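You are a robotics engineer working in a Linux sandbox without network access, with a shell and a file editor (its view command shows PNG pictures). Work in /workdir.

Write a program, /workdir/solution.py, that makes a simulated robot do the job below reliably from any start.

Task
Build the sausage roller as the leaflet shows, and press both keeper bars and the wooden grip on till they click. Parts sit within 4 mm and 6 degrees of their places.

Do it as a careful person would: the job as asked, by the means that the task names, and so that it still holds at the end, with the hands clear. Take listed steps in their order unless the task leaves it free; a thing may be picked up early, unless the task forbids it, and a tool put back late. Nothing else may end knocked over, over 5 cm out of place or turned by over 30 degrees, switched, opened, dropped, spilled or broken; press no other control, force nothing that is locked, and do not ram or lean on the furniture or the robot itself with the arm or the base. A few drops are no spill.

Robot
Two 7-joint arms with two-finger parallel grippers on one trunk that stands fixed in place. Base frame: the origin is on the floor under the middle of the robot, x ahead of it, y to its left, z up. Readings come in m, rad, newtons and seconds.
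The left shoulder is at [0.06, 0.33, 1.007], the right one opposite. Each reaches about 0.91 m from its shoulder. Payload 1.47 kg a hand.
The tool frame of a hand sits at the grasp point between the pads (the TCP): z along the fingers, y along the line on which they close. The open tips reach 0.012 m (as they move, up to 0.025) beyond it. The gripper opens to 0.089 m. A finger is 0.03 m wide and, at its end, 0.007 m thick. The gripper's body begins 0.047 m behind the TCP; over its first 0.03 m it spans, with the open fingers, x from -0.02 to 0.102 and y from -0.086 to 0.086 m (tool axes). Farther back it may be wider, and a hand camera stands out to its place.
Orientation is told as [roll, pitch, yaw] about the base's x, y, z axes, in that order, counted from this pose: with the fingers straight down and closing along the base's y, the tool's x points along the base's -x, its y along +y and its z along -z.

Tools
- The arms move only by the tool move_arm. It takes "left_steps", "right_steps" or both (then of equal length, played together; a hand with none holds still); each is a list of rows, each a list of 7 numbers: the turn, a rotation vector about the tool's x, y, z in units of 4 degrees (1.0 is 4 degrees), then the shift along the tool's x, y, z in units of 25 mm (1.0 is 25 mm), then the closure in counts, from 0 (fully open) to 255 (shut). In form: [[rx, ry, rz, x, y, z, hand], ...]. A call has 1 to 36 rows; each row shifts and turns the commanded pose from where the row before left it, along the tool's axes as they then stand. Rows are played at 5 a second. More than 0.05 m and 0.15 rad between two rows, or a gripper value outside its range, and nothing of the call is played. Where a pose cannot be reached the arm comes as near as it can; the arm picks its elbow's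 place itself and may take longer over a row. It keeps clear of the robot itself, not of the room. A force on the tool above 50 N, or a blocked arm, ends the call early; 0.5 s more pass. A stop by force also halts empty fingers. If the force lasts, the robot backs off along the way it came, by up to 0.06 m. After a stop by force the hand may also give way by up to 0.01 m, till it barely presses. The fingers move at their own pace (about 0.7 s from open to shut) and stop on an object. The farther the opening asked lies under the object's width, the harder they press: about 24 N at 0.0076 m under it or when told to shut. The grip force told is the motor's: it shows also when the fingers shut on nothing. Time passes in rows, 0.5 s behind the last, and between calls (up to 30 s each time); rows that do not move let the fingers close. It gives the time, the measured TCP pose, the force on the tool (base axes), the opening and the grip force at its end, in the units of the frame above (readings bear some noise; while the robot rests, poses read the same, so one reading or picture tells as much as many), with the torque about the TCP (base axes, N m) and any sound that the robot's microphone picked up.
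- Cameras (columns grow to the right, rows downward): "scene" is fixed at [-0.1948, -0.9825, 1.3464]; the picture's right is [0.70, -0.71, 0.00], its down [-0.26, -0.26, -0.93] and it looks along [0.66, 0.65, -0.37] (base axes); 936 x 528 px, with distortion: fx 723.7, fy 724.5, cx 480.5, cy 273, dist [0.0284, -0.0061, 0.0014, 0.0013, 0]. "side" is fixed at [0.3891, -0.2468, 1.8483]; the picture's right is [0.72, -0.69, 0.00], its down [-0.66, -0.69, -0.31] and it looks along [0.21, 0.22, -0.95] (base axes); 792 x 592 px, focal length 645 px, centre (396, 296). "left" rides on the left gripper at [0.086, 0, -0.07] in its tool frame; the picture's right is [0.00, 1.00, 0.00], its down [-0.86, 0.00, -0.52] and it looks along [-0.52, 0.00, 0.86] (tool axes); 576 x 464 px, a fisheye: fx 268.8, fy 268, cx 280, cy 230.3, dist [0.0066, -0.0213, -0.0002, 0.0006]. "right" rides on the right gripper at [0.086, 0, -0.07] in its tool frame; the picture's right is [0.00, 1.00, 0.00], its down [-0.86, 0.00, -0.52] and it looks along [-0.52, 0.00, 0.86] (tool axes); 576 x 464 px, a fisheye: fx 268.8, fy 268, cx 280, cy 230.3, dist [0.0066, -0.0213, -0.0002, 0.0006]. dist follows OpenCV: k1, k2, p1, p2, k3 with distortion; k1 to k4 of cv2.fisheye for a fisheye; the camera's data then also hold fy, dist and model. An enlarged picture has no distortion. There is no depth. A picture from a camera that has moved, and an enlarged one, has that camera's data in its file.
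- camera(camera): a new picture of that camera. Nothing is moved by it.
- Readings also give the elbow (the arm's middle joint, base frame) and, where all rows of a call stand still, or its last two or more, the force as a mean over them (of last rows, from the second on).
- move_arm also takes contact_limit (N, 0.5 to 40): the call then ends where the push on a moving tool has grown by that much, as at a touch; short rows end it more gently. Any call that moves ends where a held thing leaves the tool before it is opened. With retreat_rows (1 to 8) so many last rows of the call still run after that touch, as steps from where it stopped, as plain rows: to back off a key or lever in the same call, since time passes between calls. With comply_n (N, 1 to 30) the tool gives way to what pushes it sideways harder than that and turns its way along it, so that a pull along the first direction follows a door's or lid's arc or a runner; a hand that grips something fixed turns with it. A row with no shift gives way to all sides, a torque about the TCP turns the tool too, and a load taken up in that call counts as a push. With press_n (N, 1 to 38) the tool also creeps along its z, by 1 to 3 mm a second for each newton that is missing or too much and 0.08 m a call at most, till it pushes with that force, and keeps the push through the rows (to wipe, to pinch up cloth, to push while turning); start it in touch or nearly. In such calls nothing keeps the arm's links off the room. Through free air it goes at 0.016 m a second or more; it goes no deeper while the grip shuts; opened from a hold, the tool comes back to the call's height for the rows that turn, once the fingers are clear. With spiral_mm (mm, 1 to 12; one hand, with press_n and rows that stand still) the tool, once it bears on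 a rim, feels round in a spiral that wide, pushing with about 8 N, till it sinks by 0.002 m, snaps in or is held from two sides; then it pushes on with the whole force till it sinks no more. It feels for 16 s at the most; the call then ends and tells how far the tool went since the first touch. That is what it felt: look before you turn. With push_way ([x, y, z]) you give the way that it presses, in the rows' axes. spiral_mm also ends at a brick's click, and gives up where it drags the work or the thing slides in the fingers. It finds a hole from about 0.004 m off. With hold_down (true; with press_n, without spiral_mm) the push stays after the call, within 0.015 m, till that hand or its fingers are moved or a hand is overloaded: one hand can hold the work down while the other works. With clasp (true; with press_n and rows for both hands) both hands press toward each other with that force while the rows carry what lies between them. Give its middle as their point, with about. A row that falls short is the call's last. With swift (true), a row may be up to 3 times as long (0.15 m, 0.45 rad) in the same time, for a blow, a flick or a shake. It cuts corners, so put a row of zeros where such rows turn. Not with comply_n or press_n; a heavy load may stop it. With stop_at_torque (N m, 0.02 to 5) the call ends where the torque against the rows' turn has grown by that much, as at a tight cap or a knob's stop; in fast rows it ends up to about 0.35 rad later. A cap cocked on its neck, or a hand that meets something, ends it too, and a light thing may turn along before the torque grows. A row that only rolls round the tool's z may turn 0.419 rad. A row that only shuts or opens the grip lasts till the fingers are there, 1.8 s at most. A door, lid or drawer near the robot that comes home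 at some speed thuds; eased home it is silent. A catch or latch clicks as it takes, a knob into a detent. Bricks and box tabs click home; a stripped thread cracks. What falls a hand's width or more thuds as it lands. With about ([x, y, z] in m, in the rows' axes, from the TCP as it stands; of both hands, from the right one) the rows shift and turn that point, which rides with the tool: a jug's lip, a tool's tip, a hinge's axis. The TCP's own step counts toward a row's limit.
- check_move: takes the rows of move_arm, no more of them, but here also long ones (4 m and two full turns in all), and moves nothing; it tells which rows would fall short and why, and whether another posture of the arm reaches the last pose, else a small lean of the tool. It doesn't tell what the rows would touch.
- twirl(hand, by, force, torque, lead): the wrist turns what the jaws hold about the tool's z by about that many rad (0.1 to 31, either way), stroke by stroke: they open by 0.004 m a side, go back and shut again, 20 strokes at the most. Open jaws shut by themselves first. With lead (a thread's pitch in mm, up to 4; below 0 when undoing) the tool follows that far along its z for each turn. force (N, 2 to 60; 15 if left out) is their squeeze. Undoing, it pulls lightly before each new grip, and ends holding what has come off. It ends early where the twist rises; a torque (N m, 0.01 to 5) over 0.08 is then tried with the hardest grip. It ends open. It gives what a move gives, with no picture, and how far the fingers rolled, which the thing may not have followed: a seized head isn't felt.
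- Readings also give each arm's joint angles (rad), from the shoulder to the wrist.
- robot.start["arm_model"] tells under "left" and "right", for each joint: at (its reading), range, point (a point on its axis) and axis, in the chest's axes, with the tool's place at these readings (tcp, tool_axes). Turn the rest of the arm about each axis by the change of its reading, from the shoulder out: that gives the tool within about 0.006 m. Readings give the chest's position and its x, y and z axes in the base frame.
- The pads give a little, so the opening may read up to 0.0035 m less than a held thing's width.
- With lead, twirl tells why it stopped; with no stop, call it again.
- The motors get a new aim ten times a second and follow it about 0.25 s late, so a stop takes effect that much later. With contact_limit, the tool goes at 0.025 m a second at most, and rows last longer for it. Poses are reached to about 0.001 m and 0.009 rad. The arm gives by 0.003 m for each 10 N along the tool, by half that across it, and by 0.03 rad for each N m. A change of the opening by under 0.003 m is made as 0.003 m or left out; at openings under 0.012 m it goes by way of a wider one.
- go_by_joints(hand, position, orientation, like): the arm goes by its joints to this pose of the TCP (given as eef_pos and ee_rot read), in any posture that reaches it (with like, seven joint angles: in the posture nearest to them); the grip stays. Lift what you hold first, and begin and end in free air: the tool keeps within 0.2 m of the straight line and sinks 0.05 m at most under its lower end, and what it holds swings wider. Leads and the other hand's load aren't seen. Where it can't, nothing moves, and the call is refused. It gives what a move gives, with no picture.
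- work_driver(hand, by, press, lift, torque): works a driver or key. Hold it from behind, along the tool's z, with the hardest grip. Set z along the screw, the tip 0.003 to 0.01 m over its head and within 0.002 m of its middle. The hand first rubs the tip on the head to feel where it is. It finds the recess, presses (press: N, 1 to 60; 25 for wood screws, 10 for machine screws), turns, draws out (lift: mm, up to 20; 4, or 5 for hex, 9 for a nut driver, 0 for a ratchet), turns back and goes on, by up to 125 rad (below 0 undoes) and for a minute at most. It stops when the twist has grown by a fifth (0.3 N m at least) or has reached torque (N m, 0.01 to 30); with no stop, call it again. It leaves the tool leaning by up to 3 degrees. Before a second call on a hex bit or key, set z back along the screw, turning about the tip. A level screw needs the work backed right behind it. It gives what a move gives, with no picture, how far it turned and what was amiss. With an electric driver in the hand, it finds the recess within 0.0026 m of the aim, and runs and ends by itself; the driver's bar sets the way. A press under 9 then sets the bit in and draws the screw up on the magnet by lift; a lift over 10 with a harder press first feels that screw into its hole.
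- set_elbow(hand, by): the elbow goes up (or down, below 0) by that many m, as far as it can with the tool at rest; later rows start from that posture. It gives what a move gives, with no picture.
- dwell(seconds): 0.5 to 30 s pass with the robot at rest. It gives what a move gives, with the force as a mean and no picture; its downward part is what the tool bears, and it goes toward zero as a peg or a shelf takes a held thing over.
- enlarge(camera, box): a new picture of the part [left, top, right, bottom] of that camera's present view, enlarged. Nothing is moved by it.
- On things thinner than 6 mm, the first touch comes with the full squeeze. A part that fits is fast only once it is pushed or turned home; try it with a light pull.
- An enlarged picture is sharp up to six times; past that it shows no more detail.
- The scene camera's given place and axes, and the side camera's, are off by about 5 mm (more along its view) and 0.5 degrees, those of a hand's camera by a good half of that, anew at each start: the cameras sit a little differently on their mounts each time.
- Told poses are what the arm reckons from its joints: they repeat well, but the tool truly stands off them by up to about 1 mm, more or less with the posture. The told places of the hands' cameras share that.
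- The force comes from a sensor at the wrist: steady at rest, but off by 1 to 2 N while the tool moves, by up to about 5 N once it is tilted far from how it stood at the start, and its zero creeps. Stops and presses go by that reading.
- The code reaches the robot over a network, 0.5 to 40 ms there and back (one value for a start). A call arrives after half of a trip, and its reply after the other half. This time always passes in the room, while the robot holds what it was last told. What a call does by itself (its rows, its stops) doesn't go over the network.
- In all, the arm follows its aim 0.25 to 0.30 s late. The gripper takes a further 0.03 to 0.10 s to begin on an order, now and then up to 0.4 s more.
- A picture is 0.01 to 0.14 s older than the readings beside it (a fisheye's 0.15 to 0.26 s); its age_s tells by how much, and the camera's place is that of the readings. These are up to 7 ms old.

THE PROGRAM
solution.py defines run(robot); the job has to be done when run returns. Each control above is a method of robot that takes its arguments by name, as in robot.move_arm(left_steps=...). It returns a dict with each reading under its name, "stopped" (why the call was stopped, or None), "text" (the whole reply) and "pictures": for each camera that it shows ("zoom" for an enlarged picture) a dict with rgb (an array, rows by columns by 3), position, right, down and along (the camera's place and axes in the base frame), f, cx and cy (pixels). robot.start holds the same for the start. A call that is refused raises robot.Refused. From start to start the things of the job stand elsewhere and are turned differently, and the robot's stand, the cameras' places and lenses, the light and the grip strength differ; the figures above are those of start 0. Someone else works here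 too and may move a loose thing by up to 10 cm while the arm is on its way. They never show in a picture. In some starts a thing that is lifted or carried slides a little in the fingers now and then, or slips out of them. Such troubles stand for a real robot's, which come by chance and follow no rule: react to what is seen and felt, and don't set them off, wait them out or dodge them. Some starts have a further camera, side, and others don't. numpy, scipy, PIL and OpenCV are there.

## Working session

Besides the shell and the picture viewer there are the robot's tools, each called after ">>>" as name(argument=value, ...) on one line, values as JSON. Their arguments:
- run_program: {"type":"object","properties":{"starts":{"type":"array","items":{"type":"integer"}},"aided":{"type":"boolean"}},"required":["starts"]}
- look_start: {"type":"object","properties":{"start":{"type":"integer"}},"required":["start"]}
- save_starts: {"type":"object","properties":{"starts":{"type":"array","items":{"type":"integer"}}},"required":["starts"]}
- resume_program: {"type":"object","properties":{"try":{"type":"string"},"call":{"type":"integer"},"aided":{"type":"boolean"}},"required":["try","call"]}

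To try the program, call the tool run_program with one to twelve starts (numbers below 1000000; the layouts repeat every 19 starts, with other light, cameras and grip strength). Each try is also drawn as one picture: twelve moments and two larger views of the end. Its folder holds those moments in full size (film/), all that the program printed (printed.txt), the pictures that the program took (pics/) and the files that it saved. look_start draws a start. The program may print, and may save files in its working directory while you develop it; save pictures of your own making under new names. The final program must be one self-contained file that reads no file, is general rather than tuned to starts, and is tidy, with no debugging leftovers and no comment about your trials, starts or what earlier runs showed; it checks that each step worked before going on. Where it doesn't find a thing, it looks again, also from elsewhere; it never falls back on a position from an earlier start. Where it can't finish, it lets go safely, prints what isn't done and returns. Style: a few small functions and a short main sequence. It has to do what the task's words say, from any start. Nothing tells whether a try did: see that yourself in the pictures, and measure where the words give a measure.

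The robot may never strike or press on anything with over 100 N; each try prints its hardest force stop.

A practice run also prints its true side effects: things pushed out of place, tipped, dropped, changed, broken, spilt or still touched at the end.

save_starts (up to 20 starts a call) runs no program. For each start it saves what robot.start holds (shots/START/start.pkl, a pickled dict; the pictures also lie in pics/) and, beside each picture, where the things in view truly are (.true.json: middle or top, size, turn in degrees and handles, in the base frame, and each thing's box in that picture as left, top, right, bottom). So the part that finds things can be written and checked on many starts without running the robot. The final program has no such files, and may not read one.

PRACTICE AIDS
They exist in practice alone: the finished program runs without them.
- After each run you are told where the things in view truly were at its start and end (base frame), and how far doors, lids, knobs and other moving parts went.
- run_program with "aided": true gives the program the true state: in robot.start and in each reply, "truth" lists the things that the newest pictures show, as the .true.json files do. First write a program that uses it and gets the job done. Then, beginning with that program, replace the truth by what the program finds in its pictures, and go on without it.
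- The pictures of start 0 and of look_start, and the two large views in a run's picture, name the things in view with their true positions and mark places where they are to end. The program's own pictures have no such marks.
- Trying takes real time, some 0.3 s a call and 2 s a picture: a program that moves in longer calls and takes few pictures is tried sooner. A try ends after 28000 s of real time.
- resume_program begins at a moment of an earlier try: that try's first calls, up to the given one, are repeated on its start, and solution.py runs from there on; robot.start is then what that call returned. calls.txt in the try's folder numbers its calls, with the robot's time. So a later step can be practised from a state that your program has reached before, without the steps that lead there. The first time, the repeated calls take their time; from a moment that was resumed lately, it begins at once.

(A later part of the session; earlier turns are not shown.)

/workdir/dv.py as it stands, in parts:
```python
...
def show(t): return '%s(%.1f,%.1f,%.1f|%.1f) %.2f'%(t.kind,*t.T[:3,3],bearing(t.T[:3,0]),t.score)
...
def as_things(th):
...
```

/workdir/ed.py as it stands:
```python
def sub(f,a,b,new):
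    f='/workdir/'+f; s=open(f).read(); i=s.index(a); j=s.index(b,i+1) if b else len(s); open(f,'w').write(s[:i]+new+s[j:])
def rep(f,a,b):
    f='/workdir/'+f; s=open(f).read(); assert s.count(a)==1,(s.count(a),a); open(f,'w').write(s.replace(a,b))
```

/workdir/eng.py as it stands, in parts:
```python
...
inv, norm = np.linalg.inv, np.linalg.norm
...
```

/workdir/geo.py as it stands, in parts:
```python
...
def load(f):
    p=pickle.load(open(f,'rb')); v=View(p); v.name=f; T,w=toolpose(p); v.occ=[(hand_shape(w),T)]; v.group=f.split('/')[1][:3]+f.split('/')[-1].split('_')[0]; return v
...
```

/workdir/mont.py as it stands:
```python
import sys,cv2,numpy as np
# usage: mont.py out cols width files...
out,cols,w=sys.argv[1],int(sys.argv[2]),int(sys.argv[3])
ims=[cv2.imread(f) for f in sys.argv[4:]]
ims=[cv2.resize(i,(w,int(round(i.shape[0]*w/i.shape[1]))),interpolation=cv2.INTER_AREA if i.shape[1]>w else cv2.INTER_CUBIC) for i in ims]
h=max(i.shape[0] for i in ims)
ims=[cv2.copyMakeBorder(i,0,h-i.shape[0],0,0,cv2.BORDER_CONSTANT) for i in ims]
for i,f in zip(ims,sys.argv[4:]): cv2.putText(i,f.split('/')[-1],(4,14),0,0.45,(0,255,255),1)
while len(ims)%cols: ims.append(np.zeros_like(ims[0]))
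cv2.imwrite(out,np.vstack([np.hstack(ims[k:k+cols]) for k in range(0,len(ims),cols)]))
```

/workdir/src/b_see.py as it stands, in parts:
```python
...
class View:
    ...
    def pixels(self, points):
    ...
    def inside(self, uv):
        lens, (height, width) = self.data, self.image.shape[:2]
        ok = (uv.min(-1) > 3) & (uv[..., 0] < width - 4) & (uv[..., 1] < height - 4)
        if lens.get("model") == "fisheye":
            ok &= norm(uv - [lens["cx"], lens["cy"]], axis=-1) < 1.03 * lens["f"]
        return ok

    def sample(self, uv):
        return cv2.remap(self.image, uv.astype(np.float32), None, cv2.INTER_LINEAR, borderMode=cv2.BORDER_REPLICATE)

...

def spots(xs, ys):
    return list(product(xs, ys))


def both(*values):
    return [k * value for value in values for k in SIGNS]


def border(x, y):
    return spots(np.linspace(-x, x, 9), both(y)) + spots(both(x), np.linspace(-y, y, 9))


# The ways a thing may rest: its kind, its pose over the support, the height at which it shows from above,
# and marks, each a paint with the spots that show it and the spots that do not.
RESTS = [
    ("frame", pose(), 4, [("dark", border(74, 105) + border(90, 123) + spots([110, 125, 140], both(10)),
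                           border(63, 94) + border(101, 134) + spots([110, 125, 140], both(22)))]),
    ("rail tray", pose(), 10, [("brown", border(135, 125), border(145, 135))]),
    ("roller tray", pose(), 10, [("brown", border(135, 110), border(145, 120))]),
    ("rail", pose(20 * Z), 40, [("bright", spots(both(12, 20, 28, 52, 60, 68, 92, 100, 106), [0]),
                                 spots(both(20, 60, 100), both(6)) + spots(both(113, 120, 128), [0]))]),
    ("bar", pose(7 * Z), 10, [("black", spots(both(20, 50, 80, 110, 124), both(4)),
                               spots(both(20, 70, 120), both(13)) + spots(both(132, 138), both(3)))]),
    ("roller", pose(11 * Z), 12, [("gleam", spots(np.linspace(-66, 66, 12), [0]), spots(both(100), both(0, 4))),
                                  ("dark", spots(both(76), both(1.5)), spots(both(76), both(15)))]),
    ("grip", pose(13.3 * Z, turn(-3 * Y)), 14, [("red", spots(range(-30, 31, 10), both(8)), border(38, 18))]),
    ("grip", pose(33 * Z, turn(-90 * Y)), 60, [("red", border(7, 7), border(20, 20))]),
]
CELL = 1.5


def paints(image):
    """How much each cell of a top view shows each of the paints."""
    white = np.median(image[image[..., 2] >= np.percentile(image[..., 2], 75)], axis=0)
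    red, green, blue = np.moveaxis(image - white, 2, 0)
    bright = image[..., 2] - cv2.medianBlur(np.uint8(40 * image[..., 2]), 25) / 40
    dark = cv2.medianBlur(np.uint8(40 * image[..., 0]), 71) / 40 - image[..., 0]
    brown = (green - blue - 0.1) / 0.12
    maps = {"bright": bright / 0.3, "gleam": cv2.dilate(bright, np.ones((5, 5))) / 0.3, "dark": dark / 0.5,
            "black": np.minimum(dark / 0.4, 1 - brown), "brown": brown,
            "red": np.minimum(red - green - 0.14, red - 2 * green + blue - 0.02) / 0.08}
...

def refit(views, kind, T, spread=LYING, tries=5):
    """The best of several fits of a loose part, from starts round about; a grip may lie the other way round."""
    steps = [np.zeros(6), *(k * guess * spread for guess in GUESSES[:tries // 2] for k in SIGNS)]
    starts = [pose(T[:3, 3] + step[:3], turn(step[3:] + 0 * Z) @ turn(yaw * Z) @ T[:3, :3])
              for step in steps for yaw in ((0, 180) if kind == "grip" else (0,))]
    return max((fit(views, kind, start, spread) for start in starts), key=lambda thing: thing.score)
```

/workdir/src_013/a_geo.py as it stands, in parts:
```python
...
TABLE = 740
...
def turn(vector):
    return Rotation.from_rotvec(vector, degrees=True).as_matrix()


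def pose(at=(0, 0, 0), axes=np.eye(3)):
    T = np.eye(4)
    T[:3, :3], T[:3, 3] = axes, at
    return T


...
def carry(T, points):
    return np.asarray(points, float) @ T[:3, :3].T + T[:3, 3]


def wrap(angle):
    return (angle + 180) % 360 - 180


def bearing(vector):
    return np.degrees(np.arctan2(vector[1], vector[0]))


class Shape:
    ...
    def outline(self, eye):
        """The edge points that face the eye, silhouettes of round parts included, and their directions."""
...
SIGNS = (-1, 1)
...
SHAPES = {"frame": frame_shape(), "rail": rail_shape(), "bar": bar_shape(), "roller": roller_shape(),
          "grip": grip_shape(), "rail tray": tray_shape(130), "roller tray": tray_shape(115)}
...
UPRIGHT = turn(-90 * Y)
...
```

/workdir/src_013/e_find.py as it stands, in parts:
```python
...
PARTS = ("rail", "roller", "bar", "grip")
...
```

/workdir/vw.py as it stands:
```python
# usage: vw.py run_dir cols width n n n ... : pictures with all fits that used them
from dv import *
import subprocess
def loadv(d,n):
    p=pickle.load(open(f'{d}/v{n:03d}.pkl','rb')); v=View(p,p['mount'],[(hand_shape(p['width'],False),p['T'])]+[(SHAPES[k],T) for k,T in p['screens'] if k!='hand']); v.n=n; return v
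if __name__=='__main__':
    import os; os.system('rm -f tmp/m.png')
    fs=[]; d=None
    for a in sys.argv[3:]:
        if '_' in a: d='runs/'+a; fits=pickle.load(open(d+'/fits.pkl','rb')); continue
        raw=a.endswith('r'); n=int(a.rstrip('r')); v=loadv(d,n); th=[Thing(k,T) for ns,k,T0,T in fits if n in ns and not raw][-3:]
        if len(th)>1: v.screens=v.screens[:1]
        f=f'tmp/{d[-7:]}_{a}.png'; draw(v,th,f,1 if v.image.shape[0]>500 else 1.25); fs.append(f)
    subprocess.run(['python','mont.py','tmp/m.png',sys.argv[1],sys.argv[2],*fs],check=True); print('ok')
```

```bash
cd /workdir; cat > p.py <<'E'
from ed import *
sub('src/b_see.py','def spots(','def refit(','''def spots(xs, ys):
    return list(product(xs, ys))


def both(*values):
    return [k * value for value in values for k in SIGNS]


# The ways a thing may rest: its kind, its pose over the support, and the heights at which its outline shows.
RESTS = [
    ("frame", pose(), (2, 6)),
    ("rail tray", pose(), (12, 16)),
    ("roller tray", pose(), (12, 16)),
    ("rail", pose(20 * Z), (38, 42)),
    ("rail", pose(2 * Z, turn(90 * X)), (2, 5)),
    ("bar", pose(7 * Z), (12, 16)),
    ("bar", pose(7 * Z, turn(90 * X)), (12, 16)),
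    ("roller", pose(11 * Z), (2, 20)),
    ("grip", pose(13.3 * Z, turn(-3 * Y)), (4, 22)),
    ("grip", pose(33 * Z, UPRIGHT), (48, 66)),
]
CELL = 1.5


def marks_of(kind, rest):
    """What tells round parts beside their outline: a paint, the spots that show it and the spots that do not."""
    if kind == "roller":
        return [("gleam", spots(np.linspace(-66, 66, 12), [0]), spots(both(100), both(0, 4))),
                ("dark", spots(both(76), both(1.5)), spots(both(76), both(15)))]
    half = 7 + 23 * abs(rest[0, 0])
    return [("red", spots(np.linspace(-half, half, 7), both(7)), spots(both(half + 12), both(0, 19)))] * (kind == "grip")


def paints(image):
    """How much each cell of a top view shows each paint, and an edge in each of 16 directions; in per cent."""
    white = np.median(image[image[..., 2] >= np.percentile(image[..., 2], 75)], axis=0)
    red, green, blue = np.moveaxis(image - white, 2, 0)
    bright = image[..., 2] - cv2.medianBlur(np.uint8(40 * image[..., 2]), 25) / 40
    dark = cv2.medianBlur(np.uint8(40 * image[..., 0]), 71) / 40 - image[..., 0]
    maps = {"gleam": cv2.dilate(bright, np.ones((5, 5))) / 0.3, "dark": dark / 0.5,
            "red": np.minimum(red - green - 0.14, red - 2 * green + blue - 0.02) / 0.08}
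    maps = {name: np.clip(paint, 0, 1) for name, paint in maps.items()}
    slope = cv2.Sobel(image, -1, 0, 1) + 1j * cv2.Sobel(image, -1, 1, 0)
    grain = -(slope ** 2).sum(2) / ((abs(slope) ** 2).sum(2) + 0.06)
    maps |= {k: (grain * np.exp(-2j * np.pi * k / 16)).real for k in range(16)}
    return {name: np.int16(100 * paint) for name, paint in maps.items()}


def search(view, kind, rest, heights, floor, centre, reach):
    """The likeliest poses of a thing that rests so on a floor, within reach of a spot, each with a score."""
    points, ways = SHAPES[kind].outline(carry(inv(rest), [0.1, 0.1, 900]))
    points, ways = carry(rest, points), ways @ rest[:3, :3].T
    shown = (points[:, 2] > heights[0]) & (points[:, 2] < heights[1]) & (abs(ways[:, 2]) < 0.7)
    groups = [(1, points[shown, :2], np.arctan2(ways[shown, 1], ways[shown, 0]))]
    groups += [(weight, group, name) for name, *pair in marks_of(kind, rest) for weight, group in zip((1, -1), pair)]
    rim, size = int(max(norm(group, axis=1).max() for _, group, _ in groups) / CELL) + 2, 2 * int(reach / CELL)
    steps = CELL * (np.arange(size + 2 * rim) - size // 2 - rim)
    ground = np.stack(np.meshgrid(centre[0] + steps, centre[1] + steps, floor + np.mean(heights), indexing="ij"), -1)
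    uv = view.pixels(ground[:, :, 0])
    maps = {name: paint * view.inside(uv) for name, paint in paints(view.sample(uv)).items()}
    best, yaws = np.zeros((size, size), "f"), np.zeros((size, size))
    for yaw in np.arange(0, 360, 90 / rim):
        score = np.zeros_like(best)
        for weight, group, paint in groups:
            cells = np.rint(rim + np.array(group) @ turn(yaw * Z)[:2, :2].T / CELL).astype(int)
            names = [paint] * len(cells) if isinstance(paint, str) else np.rint(16 * (paint / np.pi + yaw / 180)) % 16
            total = sum(maps[name][i:i + size, j:j + size] for name, (i, j) in zip(names, cells))
            score += np.float32(weight / len(cells) / (len(groups) + 1) / 50) * total
        yaws[score > best] = yaw
        best = np.maximum(best, score)
    found = []
    while len(found) < 10:
        i, j = np.unravel_index(best.argmax(), best.shape)
        found.append((best[i, j], pose([*ground[i + rim, j + rim, 0, :2], floor], turn(yaws[i, j] * Z)) @ rest))
        cv2.ellipse(best, (j, i), (rim // 2, 8), 90 - yaws[i, j], 0, 360, 0, -1)
    return found


''')
E
python p.py; cat > t14.py <<'E'
from vw import *
import multiprocessing as mp, collections, os
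def job(a):
    d,n,xy=a; v=loadv(d,n); tr=as_things(pickle.load(open(f'{d}/v{n:03d}.pkl','rb'))['truth']); res=[]
    for ir,(kind,rest,h) in enumerate(RESTS):
        if ir in(4,6) or (len(sys.argv)>1 and kind not in sys.argv[1:]): continue
        ts=[t for t in tr if t.kind==kind and abs(t.T[1,3]-v.T[1,3])<200 and t.T[2,3]<760+5*(kind=='rail')+20*(ir==9) and (kind!='grip' or (t.T[2,3]>768)==(ir==9))]
        if not ts: continue
        t0=time.process_time(); f=search(v,kind,rest,h,TABLE+(2 if kind in PARTS else 0),[700,v.T[1,3]],230); t0=time.process_time()-t0
        good=[[i for i,c in enumerate(f) if norm((c[1]-t.T)[:2,3])<7 and (kind=='grip' or abs(wrap(2*(bearing(c[1][:,0])-bearing(t.T[:,0]))))<8)] for t in ts]
        false=[c[0] for i,c in enumerate(f) if not any(norm((c[1]-t.T)[:2,3])<7 for t in tr if t.kind==kind)]
        for g in good: res.append((kind+str(ir),f[g[0]][0] if g else 0,max(false),sum(x>(f[g[0]][0] if g else 0) for x in false),t0,d[-7:]+':%d'%n))
    return res
if __name__=='__main__':
    o=[a for a in pickle.load(open('tmp/over.pkl','rb')) if (a[1] in(7,21,22) and a[0][7]>'1') or (a[1] in (6,24,26) and a[0][7]=='1') or (a[0].endswith('3_start15') and a[1] in (172,359,174,363,190,228)) or (a[0].endswith('3_start1') and a[1] in (5,13,15,17))]
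    res=sum(mp.Pool(2).map(job,o),[])
    for key in sorted({r[0] for r in res}):
        a=np.array([r[1:5] for r in res if r[0]==key],float)
        print('%-14s'%key,len(a),'true',np.percentile(a[:,0],[0,10,50]),'false',np.percentile(a[:,1],[50,100]),'beaten',[(r[5],int(r[3])) for r in res if r[0]==key and r[3]][:9],'t %.2f'%a[:,3].mean())
E
export OMP_NUM_THREADS=1 OPENBLAS_NUM_THREADS=1; time python t14.py
```

```text
bar5           29 true [0.64 0.78 0.84] false [0.56 0.66] beaten [] t 0.66
frame0         20 true [0.39 0.49 0.81] false [0.54 0.64] beaten [('_start1:17', 3)] t 1.29
grip8          21 true [0.48 0.66 0.85] false [0.54 0.91] beaten [('_start4:7', 1), ('start15:7', 1)] t 0.33
grip9          2 true [0.88 0.89 0.9 ] false [0.63 0.67] beaten [] t 0.20
rail tray1     14 true [0.81 0.89 0.94] false [0.64 0.71] beaten [] t 1.30
rail3          26 true [0.5  0.52 0.59] false [0.38 0.48] beaten [] t 0.67
roller tray2   16 true [0.62 0.78 0.91] false [0.67 0.76] beaten [('_start1:17', 1)] t 1.23
roller7        76 true [0.   0.59 0.63] false [0.57 0.69] beaten [('_start1:13', 6), ('_start1:17', 3)] t 0.65
real	0m52.034s
user	1m38.957s
sys	0m2.222s
```

```bash
cd /workdir; python vw.py 3 600 013_start1 5r 7r 13r 17r 013_start15 359r 7r; python - <<'E'
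from vw import *
for t in as_things(pickle.load(open('runs/013_start1/v013.pkl','rb'))['truth']): print(show(t))
v=loadv('runs/013_start1',13)
print([(round(s,2),T[:2,3].round(),round(bearing(T[:,0]))) for s,T in search(v,*RESTS[7],742,[700,v.T[1,3]],230)])
E
```

```text
ok
frame(625.5,12.7,740.0|3.0) 1.00
rail(677.0,405.0,764.0|1.0) 1.00
rail(678.0,360.0,764.0|1.0) 1.00
roller(556.0,-290.0,755.0|-94.0) 1.00
roller(608.0,-285.0,755.0|-94.0) 1.00
roller(660.0,-288.0,755.0|-94.0) 1.00
roller(712.0,-292.0,755.0|-94.0) 1.00
roller(882.0,-391.0,751.0|78.0) 1.00
bar(678.0,315.0,751.0|1.0) 1.00
bar(679.0,270.0,751.0|1.0) 1.00
grip(642.0,207.0,758.0|-103.0) 1.00
roller tray(660.0,-288.0,740.0|-4.0) 1.00
rail tray(678.0,312.0,740.0|1.0) 1.00
[(np.float32(0.76), array([ 606., -287.]), 85), (np.float32(0.75), array([ 706., -294.]), 86), (np.float32(0.75), array([ 655., -290.]), 86), (np.float32(0.71), array([ 554., -291.]), 85), (np.float32(0.69), array([ 868., -392.]), 79), (np.float32(0.54), array([ 514., -225.]), 37), (np.float32(0.49), array([ 812., -179.]), 73), (np.float32(0.48), array([ 690., -188.]), 176), (np.float32(0.48), array([ 550., -249.]), 99), (np.float32(0.48), array([ 854., -156.]), 32)]
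```

View /workdir/tmp/m.png

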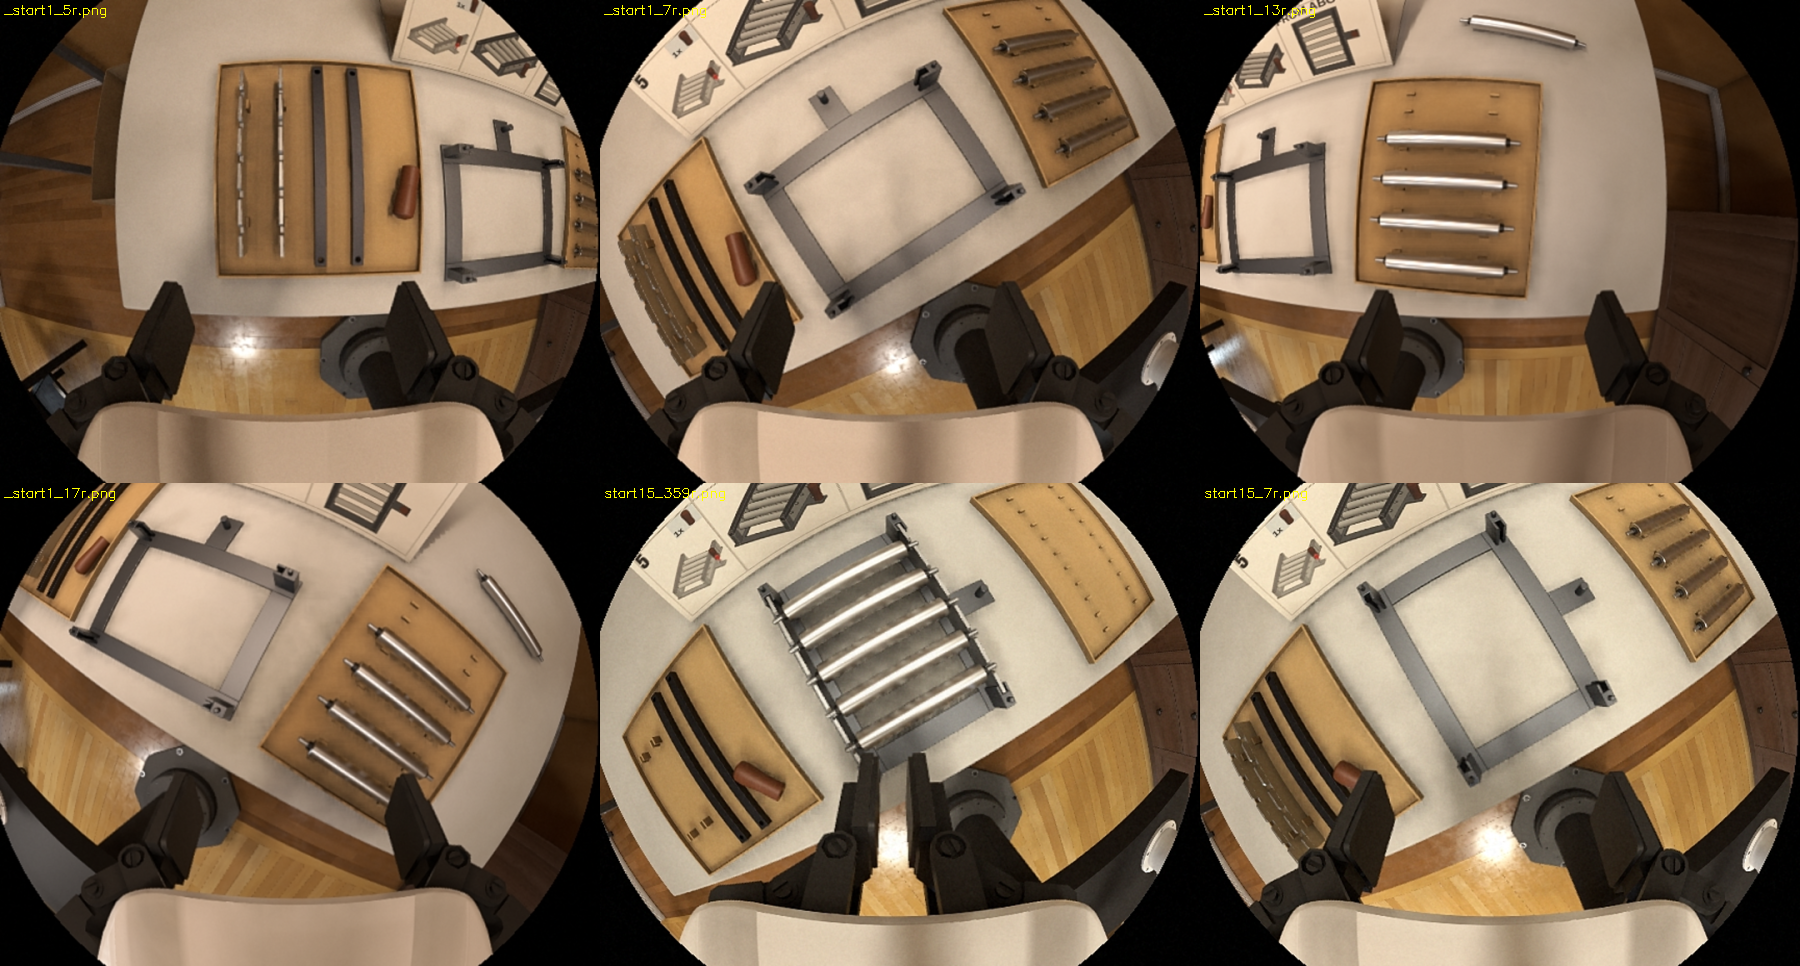

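```bash
cd /workdir; sed -n 58,104p runs/013_start10/log.txt | grep -v "^    fit" | cut -c1-200; python - <<'E'
from vw import *
for n in (44,45,46,47,52,53,54,63):
    try: p=pickle.load(open(f'runs/013_start10/v{n:03d}.pkl','rb'))
    except: continue
    print(n,[(t['name'][:12],t['centre'],t['yaw'],t['tilt']) for t in p['truth'] if t['centre'][1]>0.1])
E
```

```text
  #49 t89 l n2 (596.7,363.4,783.3|0.4,40.2,-176.8) w3.9 F[0.2 0.3 0. ]    
HAND_OVER rail #49
  #50 t91 l n4 (596.4,363.3,808.4|0.4,40.1,-176.8) w3.9 F[ 0.8 -0.1 -0.9]    
  #51 t96 l n24 (639.9,291.4,869.5|-0.2,39.7,89.8) w3.9 F[0.7 2.4 1.7]    
TROUBLE the held rail is not seen
WITHDRAW #54
  #55 t100 r n1 (571.7,-350.0,980.6|0.1,25.0,-179.9) w88.8 F[ 0.1 -0.4  0.2]    
  #56 t100 l n1 (639.7,291.3,869.2|-0.1,39.7,89.9) w3.9 F[0.4 2.1 1.5]    
  #57 t102 l n4 (639.7,290.8,894.1|-0.1,39.7,89.9) w3.9 F[ 0.6  0.1 -0.7]    
  #58 t107 l n23 (596.7,362.4,813.0|0.7,40.1,-176.7) w3.9 F[ 1.4 -1.4  0. ]    
  #59 t108 l n21 (597.1,363.1,806.6|0.5,40.1,-176.8) w3.9 F[ 0.7 -1.1  1. ] conta6 stopped in row 6 (left hand): TOUCH  
44 [('notched side', [0.688, 0.367, 0.764], 3.0, 0), ('notched side', [0.69, 0.322, 0.764], 3.0, 0), ('black keeper', [0.692, 0.277, 0.751], -87.0, 0), ('black keeper', [0.694, 0.232, 0.751], -87.0, 0), ('wooden rolle', [0.696, 0.184, 0.777], -87.0, 0), ('roller rail ', [0.692, 0.274, 0.751], -87.0, 0)]
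45 [('notched side', [0.688, 0.367, 0.764], 3.0, 0), ('notched side', [0.69, 0.322, 0.764], 3.0, 0), ('black keeper', [0.692, 0.277, 0.751], -87.0, 0), ('black keeper', [0.694, 0.232, 0.751], -87.0, 0), ('wooden rolle', [0.696, 0.184, 0.777], -87.0, 0), ('roller rail ', [0.692, 0.274, 0.751], -87.0, 0)]
46 [('notched side', [0.688, 0.367, 0.764], 3.0, 0), ('notched side', [0.69, 0.322, 0.764], 3.0, 0), ('black keeper', [0.692, 0.277, 0.751], -87.0, 0), ('black keeper', [0.694, 0.232, 0.751], -87.0, 0), ('wooden rolle', [0.696, 0.184, 0.777], -87.0, 0), ('roller rail ', [0.692, 0.274, 0.751], -87.0, 0)]
52 [('notched side', [0.641, 0.211, 0.802], -89.0, 17), ('notched side', [0.683, 0.291, 0.764], 6.0, 0), ('black keeper', [0.688, 0.247, 0.751], -84.0, 0), ('black keeper', [0.692, 0.202, 0.751], -84.0, 0), ('wooden rolle', [0.636, 0.174, 0.757], 103.0, 87), ('roller rail ', [0.688, 0.243, 0.751], -84.0, 0)]
53 [('notched side', [0.641, 0.211, 0.802], -89.0, 17), ('notched side', [0.683, 0.291, 0.764], 6.0, 0), ('black keeper', [0.688, 0.247, 0.751], -84.0, 0), ('black keeper', [0.692, 0.202, 0.751], -84.0, 0), ('wooden rolle', [0.636, 0.174, 0.757], 103.0, 87), ('roller rail ', [0.688, 0.243, 0.751], -84.0, 0)]
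54 [('notched side', [0.641, 0.211, 0.802], -89.0, 17), ('notched side', [0.683, 0.291, 0.764], 6.0, 0), ('black keeper', [0.688, 0.247, 0.751], -84.0, 0), ('black keeper', [0.692, 0.202, 0.751], -84.0, 0), ('wooden rolle', [0.636, 0.174, 0.757], 103.0, 87), ('roller rail ', [0.688, 0.243, 0.751], -84.0, 0)]
63 [('notched side', [0.686, 0.366, 0.764], 4.0, 0), ('notched side', [0.684, 0.291, 0.764], 6.0, 0), ('black keeper', [0.688, 0.247, 0.751], -84.0, 0), ('black keeper', [0.692, 0.202, 0.751], -85.0, 0), ('wooden rolle', [0.635, 0.176, 0.757], 100.0, 87), ('roller rail ', [0.688, 0.243, 0.751], -84.0, 0)]
```

View /workdir/runs/013_start10/film.png

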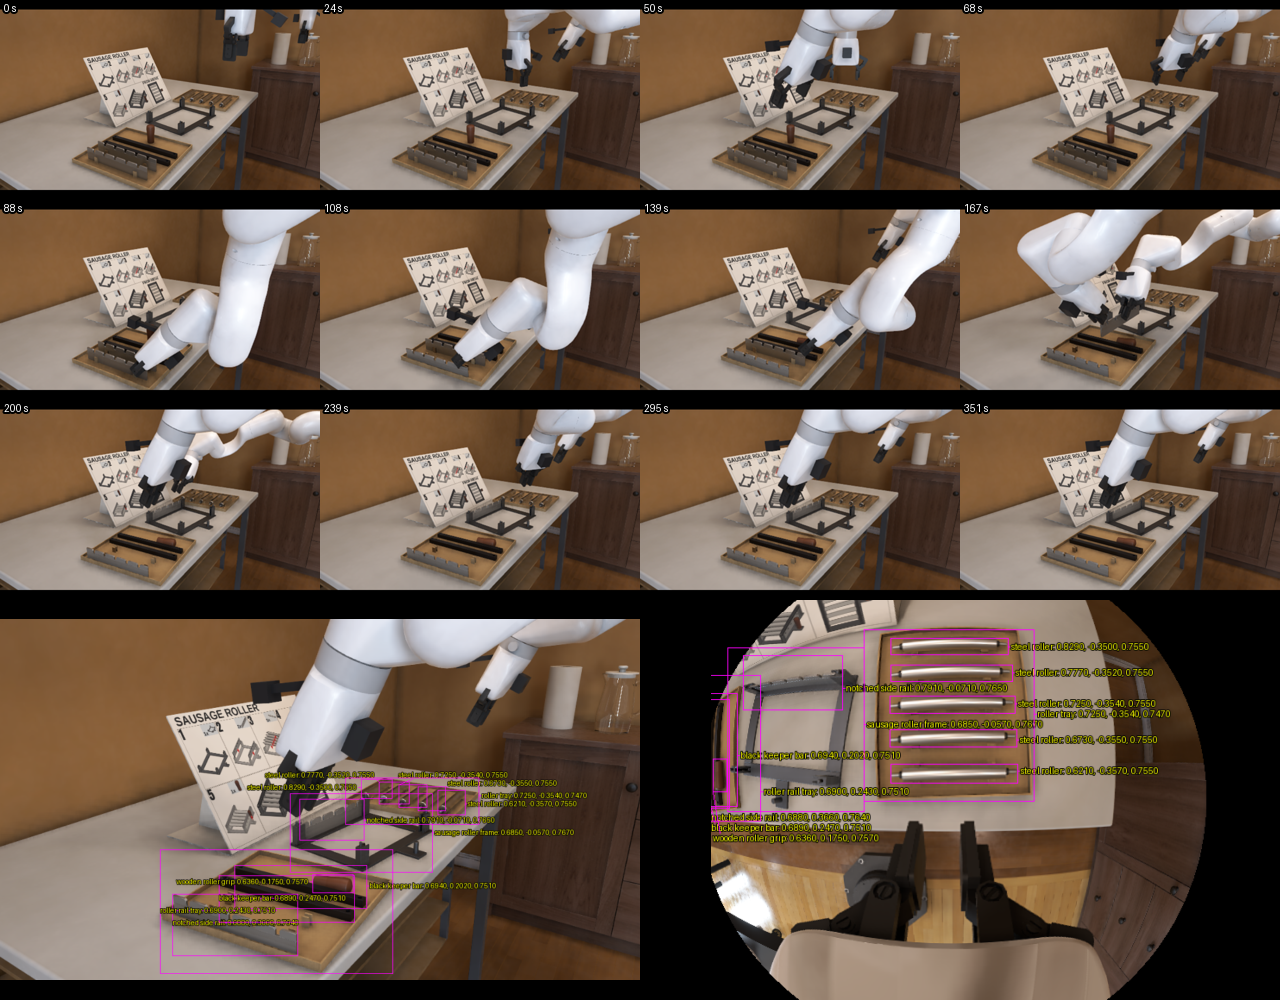

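```bash
cd /workdir; sed -n '/^INSTALL rail #8/,/TROUBLE/p' runs/013_start10/log.txt | cut -c1-170 | grep -v "frame (" | head -60; python t6.py 10 0 1 | cut -c1-900
```

```text
INSTALL rail #83
PICK rail(683.9,290.6,764.2|-0.0,-0.0,5.6) #83
  #84 t139 l n9 (564.2,278.7,817.0|-0.1,40.1,-174.4) w19.9 F[ 0.7 -0.4  0.1]    
    refit [85, 86, 87] rail (683.9,290.6,764.6|-0.0,-0.0,5.5) moved [ 0.   -0.03  0.33  0.02 -0.   -0.05] 0.68
  #88 t142 l n4 (573.7,279.7,806.2|-0.1,40.1,-174.4) w19.9 F[ 0.8 -0.4  0.3]    
  #89 t145 l n14 (593.3,281.3,783.7|-0.1,40.2,-174.4) w19.9 F[ 0.8 -0.2  0. ] conta5   
  #90 t146 l n2 (592.9,282.1,784.0|-0.1,40.2,-174.4) w3.9 F[-0.8 -0.1  1.6]    
HAND_OVER rail #90
  #91 t148 l n4 (592.7,281.8,808.4|0.0,40.0,-174.4) w3.9 F[ 0.6  0.  -1.3]    
  #92 t153 l n24 (640.4,291.0,868.7|-0.3,40.0,89.6) w3.9 F[ 0.4  0.  -0.9]    
    fit [93, 94, 95] rail (639.7,199.7,850.8|0.2,0.1,-90.5) moved [-0.04  0.13  1.89  0.06 -0.11 -0.13] 0.86
    fit [93, 94, 95] rail (639.7,199.7,850.8|0.2,0.1,-90.5) moved [-0.    0.01  0.    0.02  0.   -0.  ] 0.85
PICK rail(639.7,199.7,850.8|0.2,0.1,-90.5) #95
  #96 t157 r n18 (639.1,155.4,904.9|0.4,40.0,-90.1) w19.3 F[-0.3 -0.1  0.3]    
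    refit [97, 98, 99] rail (640.9,196.1,848.9|-0.7,0.5,-89.9) moved [ 3.6   1.23 -1.89 -0.87  0.4   0.52] 0.76
  #100 t159 r n4 (641.7,160.2,890.5|-0.9,40.5,-90.4) w19.3 F[-0.1 -0.1  0. ]    
  #101 t162 r n14 (641.3,179.5,868.0|-0.9,40.5,-90.4) w19.3 F[ 0.2 -0.3  0.4] conta5   
  #102 t164 r n2 (641.3,179.6,868.0|-0.8,40.5,-90.4) w3.9 F[-0.3 -0.3  0.3]    
LET_GO 15.9 #102
  #103 t165 l n2 (640.7,290.5,868.5|0.4,40.1,90.2) w16.0 F[ 0.5 -0.2  0. ]    
  #104 t167 l n8 (641.1,319.8,903.0|0.4,40.1,90.3) w16.0 F[ 0.1 -0.2 -0.1]    
  #105 t171 l n18 (571.4,350.4,979.9|0.0,25.2,179.7) w16.0 F[0.5 0.  0.2]    
  #106 t172 r n4 (641.2,179.6,893.3|-0.9,40.5,-90.4) w3.9 F[-0.2  0.1 -1.3]    
  #107 t176 r n13 (788.9,-86.8,836.7|0.1,40.0,-97.6) w3.9 F[ 0.1 -0.6 -1. ]    
ALIGN rail #107
    fit [108, 109, 110] rail (791.7,-71.2,818.2|0.4,-0.4,-97.6) moved [ 0.47  0.8   0.77  0.33 -0.42  0.08] 0.80
    fit [108, 109, 110] rail (791.8,-71.3,818.5|0.5,-0.6,-97.5) moved [ 0.09  0.13  0.3   0.12 -0.16  0.07] 0.80
    astray 3.6 7.3
  #111 t177 r n3 (789.3,-89.3,834.9|-0.3,37.7,-98.3) w3.9 F[-0.5 -0.2 -0.8]    
  #112 t178 r n3 (789.5,-89.3,834.8|-0.8,37.3,-98.1) w3.9 F[ 0.  -0.5 -0.9]    
  #113 t180 r n3 (789.4,-89.2,834.6|-0.3,37.6,-97.8) w3.9 F[ 0.1 -0.5 -0.7]    
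    fit [114, 115, 116] rail (791.8,-74.5,815.8|-0.0,-3.2,-97.6) moved [ 0.11 -0.25  0.06 -0.22 -0.22 -0.08] 0.77
    fit [114, 115, 116] rail (791.8,-74.5,815.8|-0.1,-3.2,-97.6) moved [-0.   -0.03 -0.01 -0.04  0.   -0.02] 0.77
    astray 0.7 0.4
  #117 t181 r n3 (789.4,-89.3,834.5|-0.3,37.6,-97.8) w3.9 F[ 0.  -0.5 -0.8]    
  #118 t182 r n3 (790.5,-89.4,834.5|0.2,37.9,-98.0) w3.9 F[ 0.  -0.1 -0.9]    
  #119 t183 r n3 (789.8,-89.9,835.3|-0.2,38.3,-97.8) w3.9 F[-0.2 -0.5 -0.7]    
  #120 t189 r n27 (789.5,-88.6,783.4|-0.1,41.1,-97.7) w3.9 F[-0.1 -0.1 -0.8] conta6   
IS_SEATED rail #120
    fit [121, 122, 123] rail (792.4,-72.9,765.3|-0.0,0.4,-97.6) moved [-0.05 -0.11  1.04 -0.1   0.41  0.12] 0.81
    astray 0.5 2.2
LET_GO 12 #123
  #124 t191 r n2 (789.6,-88.7,783.8|0.0,41.1,-97.7) w12.0 F[ 0.  -0.1  0.1]    
  #125 t193 r n8 (785.9,-118.1,817.7|0.0,41.1,-97.7) w12.0 F[ 0.  -0.4 -0.1]    
IS_SEATED rail #125
    fit [126, 127, 128] rail (792.7,-72.9,764.3|0.2,-0.4,-97.5) moved [-0.2  -0.16  0.54  0.2  -0.44  0.11] 0.79
    astray 0.6 1.4
INSTALL rail #128
DRAW_NEARER 30 rail(686.7,365.9,764.4|0.1,-0.0,4.6) #128
TROUBLE a rail is out of reach
10 4s ra:l7[-75 w4 0,40,-177>0,40,90] @[640. 200.] 3[0,40,-90>0,40,-98] ba:r6[-40 w14 0,35,-177>0,35,-98] gr:l0[10 w28 0,0,168>0,0,142]
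0 6s ro:r11[0 w22 20,0,-102>0,0,-101] gr:l13[-22 w24 0,12,78>0,-30,-90] @[640. 200.] 0[0,45,-90>0,0,-156]
1 4s roller:DRAG 30[25,0,-102] {20: 11, 30: 10, 40: 8, 50: 8, 60: 6} gr:l1[-17 w24 0,3,77>0,45,90] @[640. 200.] 5[-47,42,-166>0,20,-152]
```

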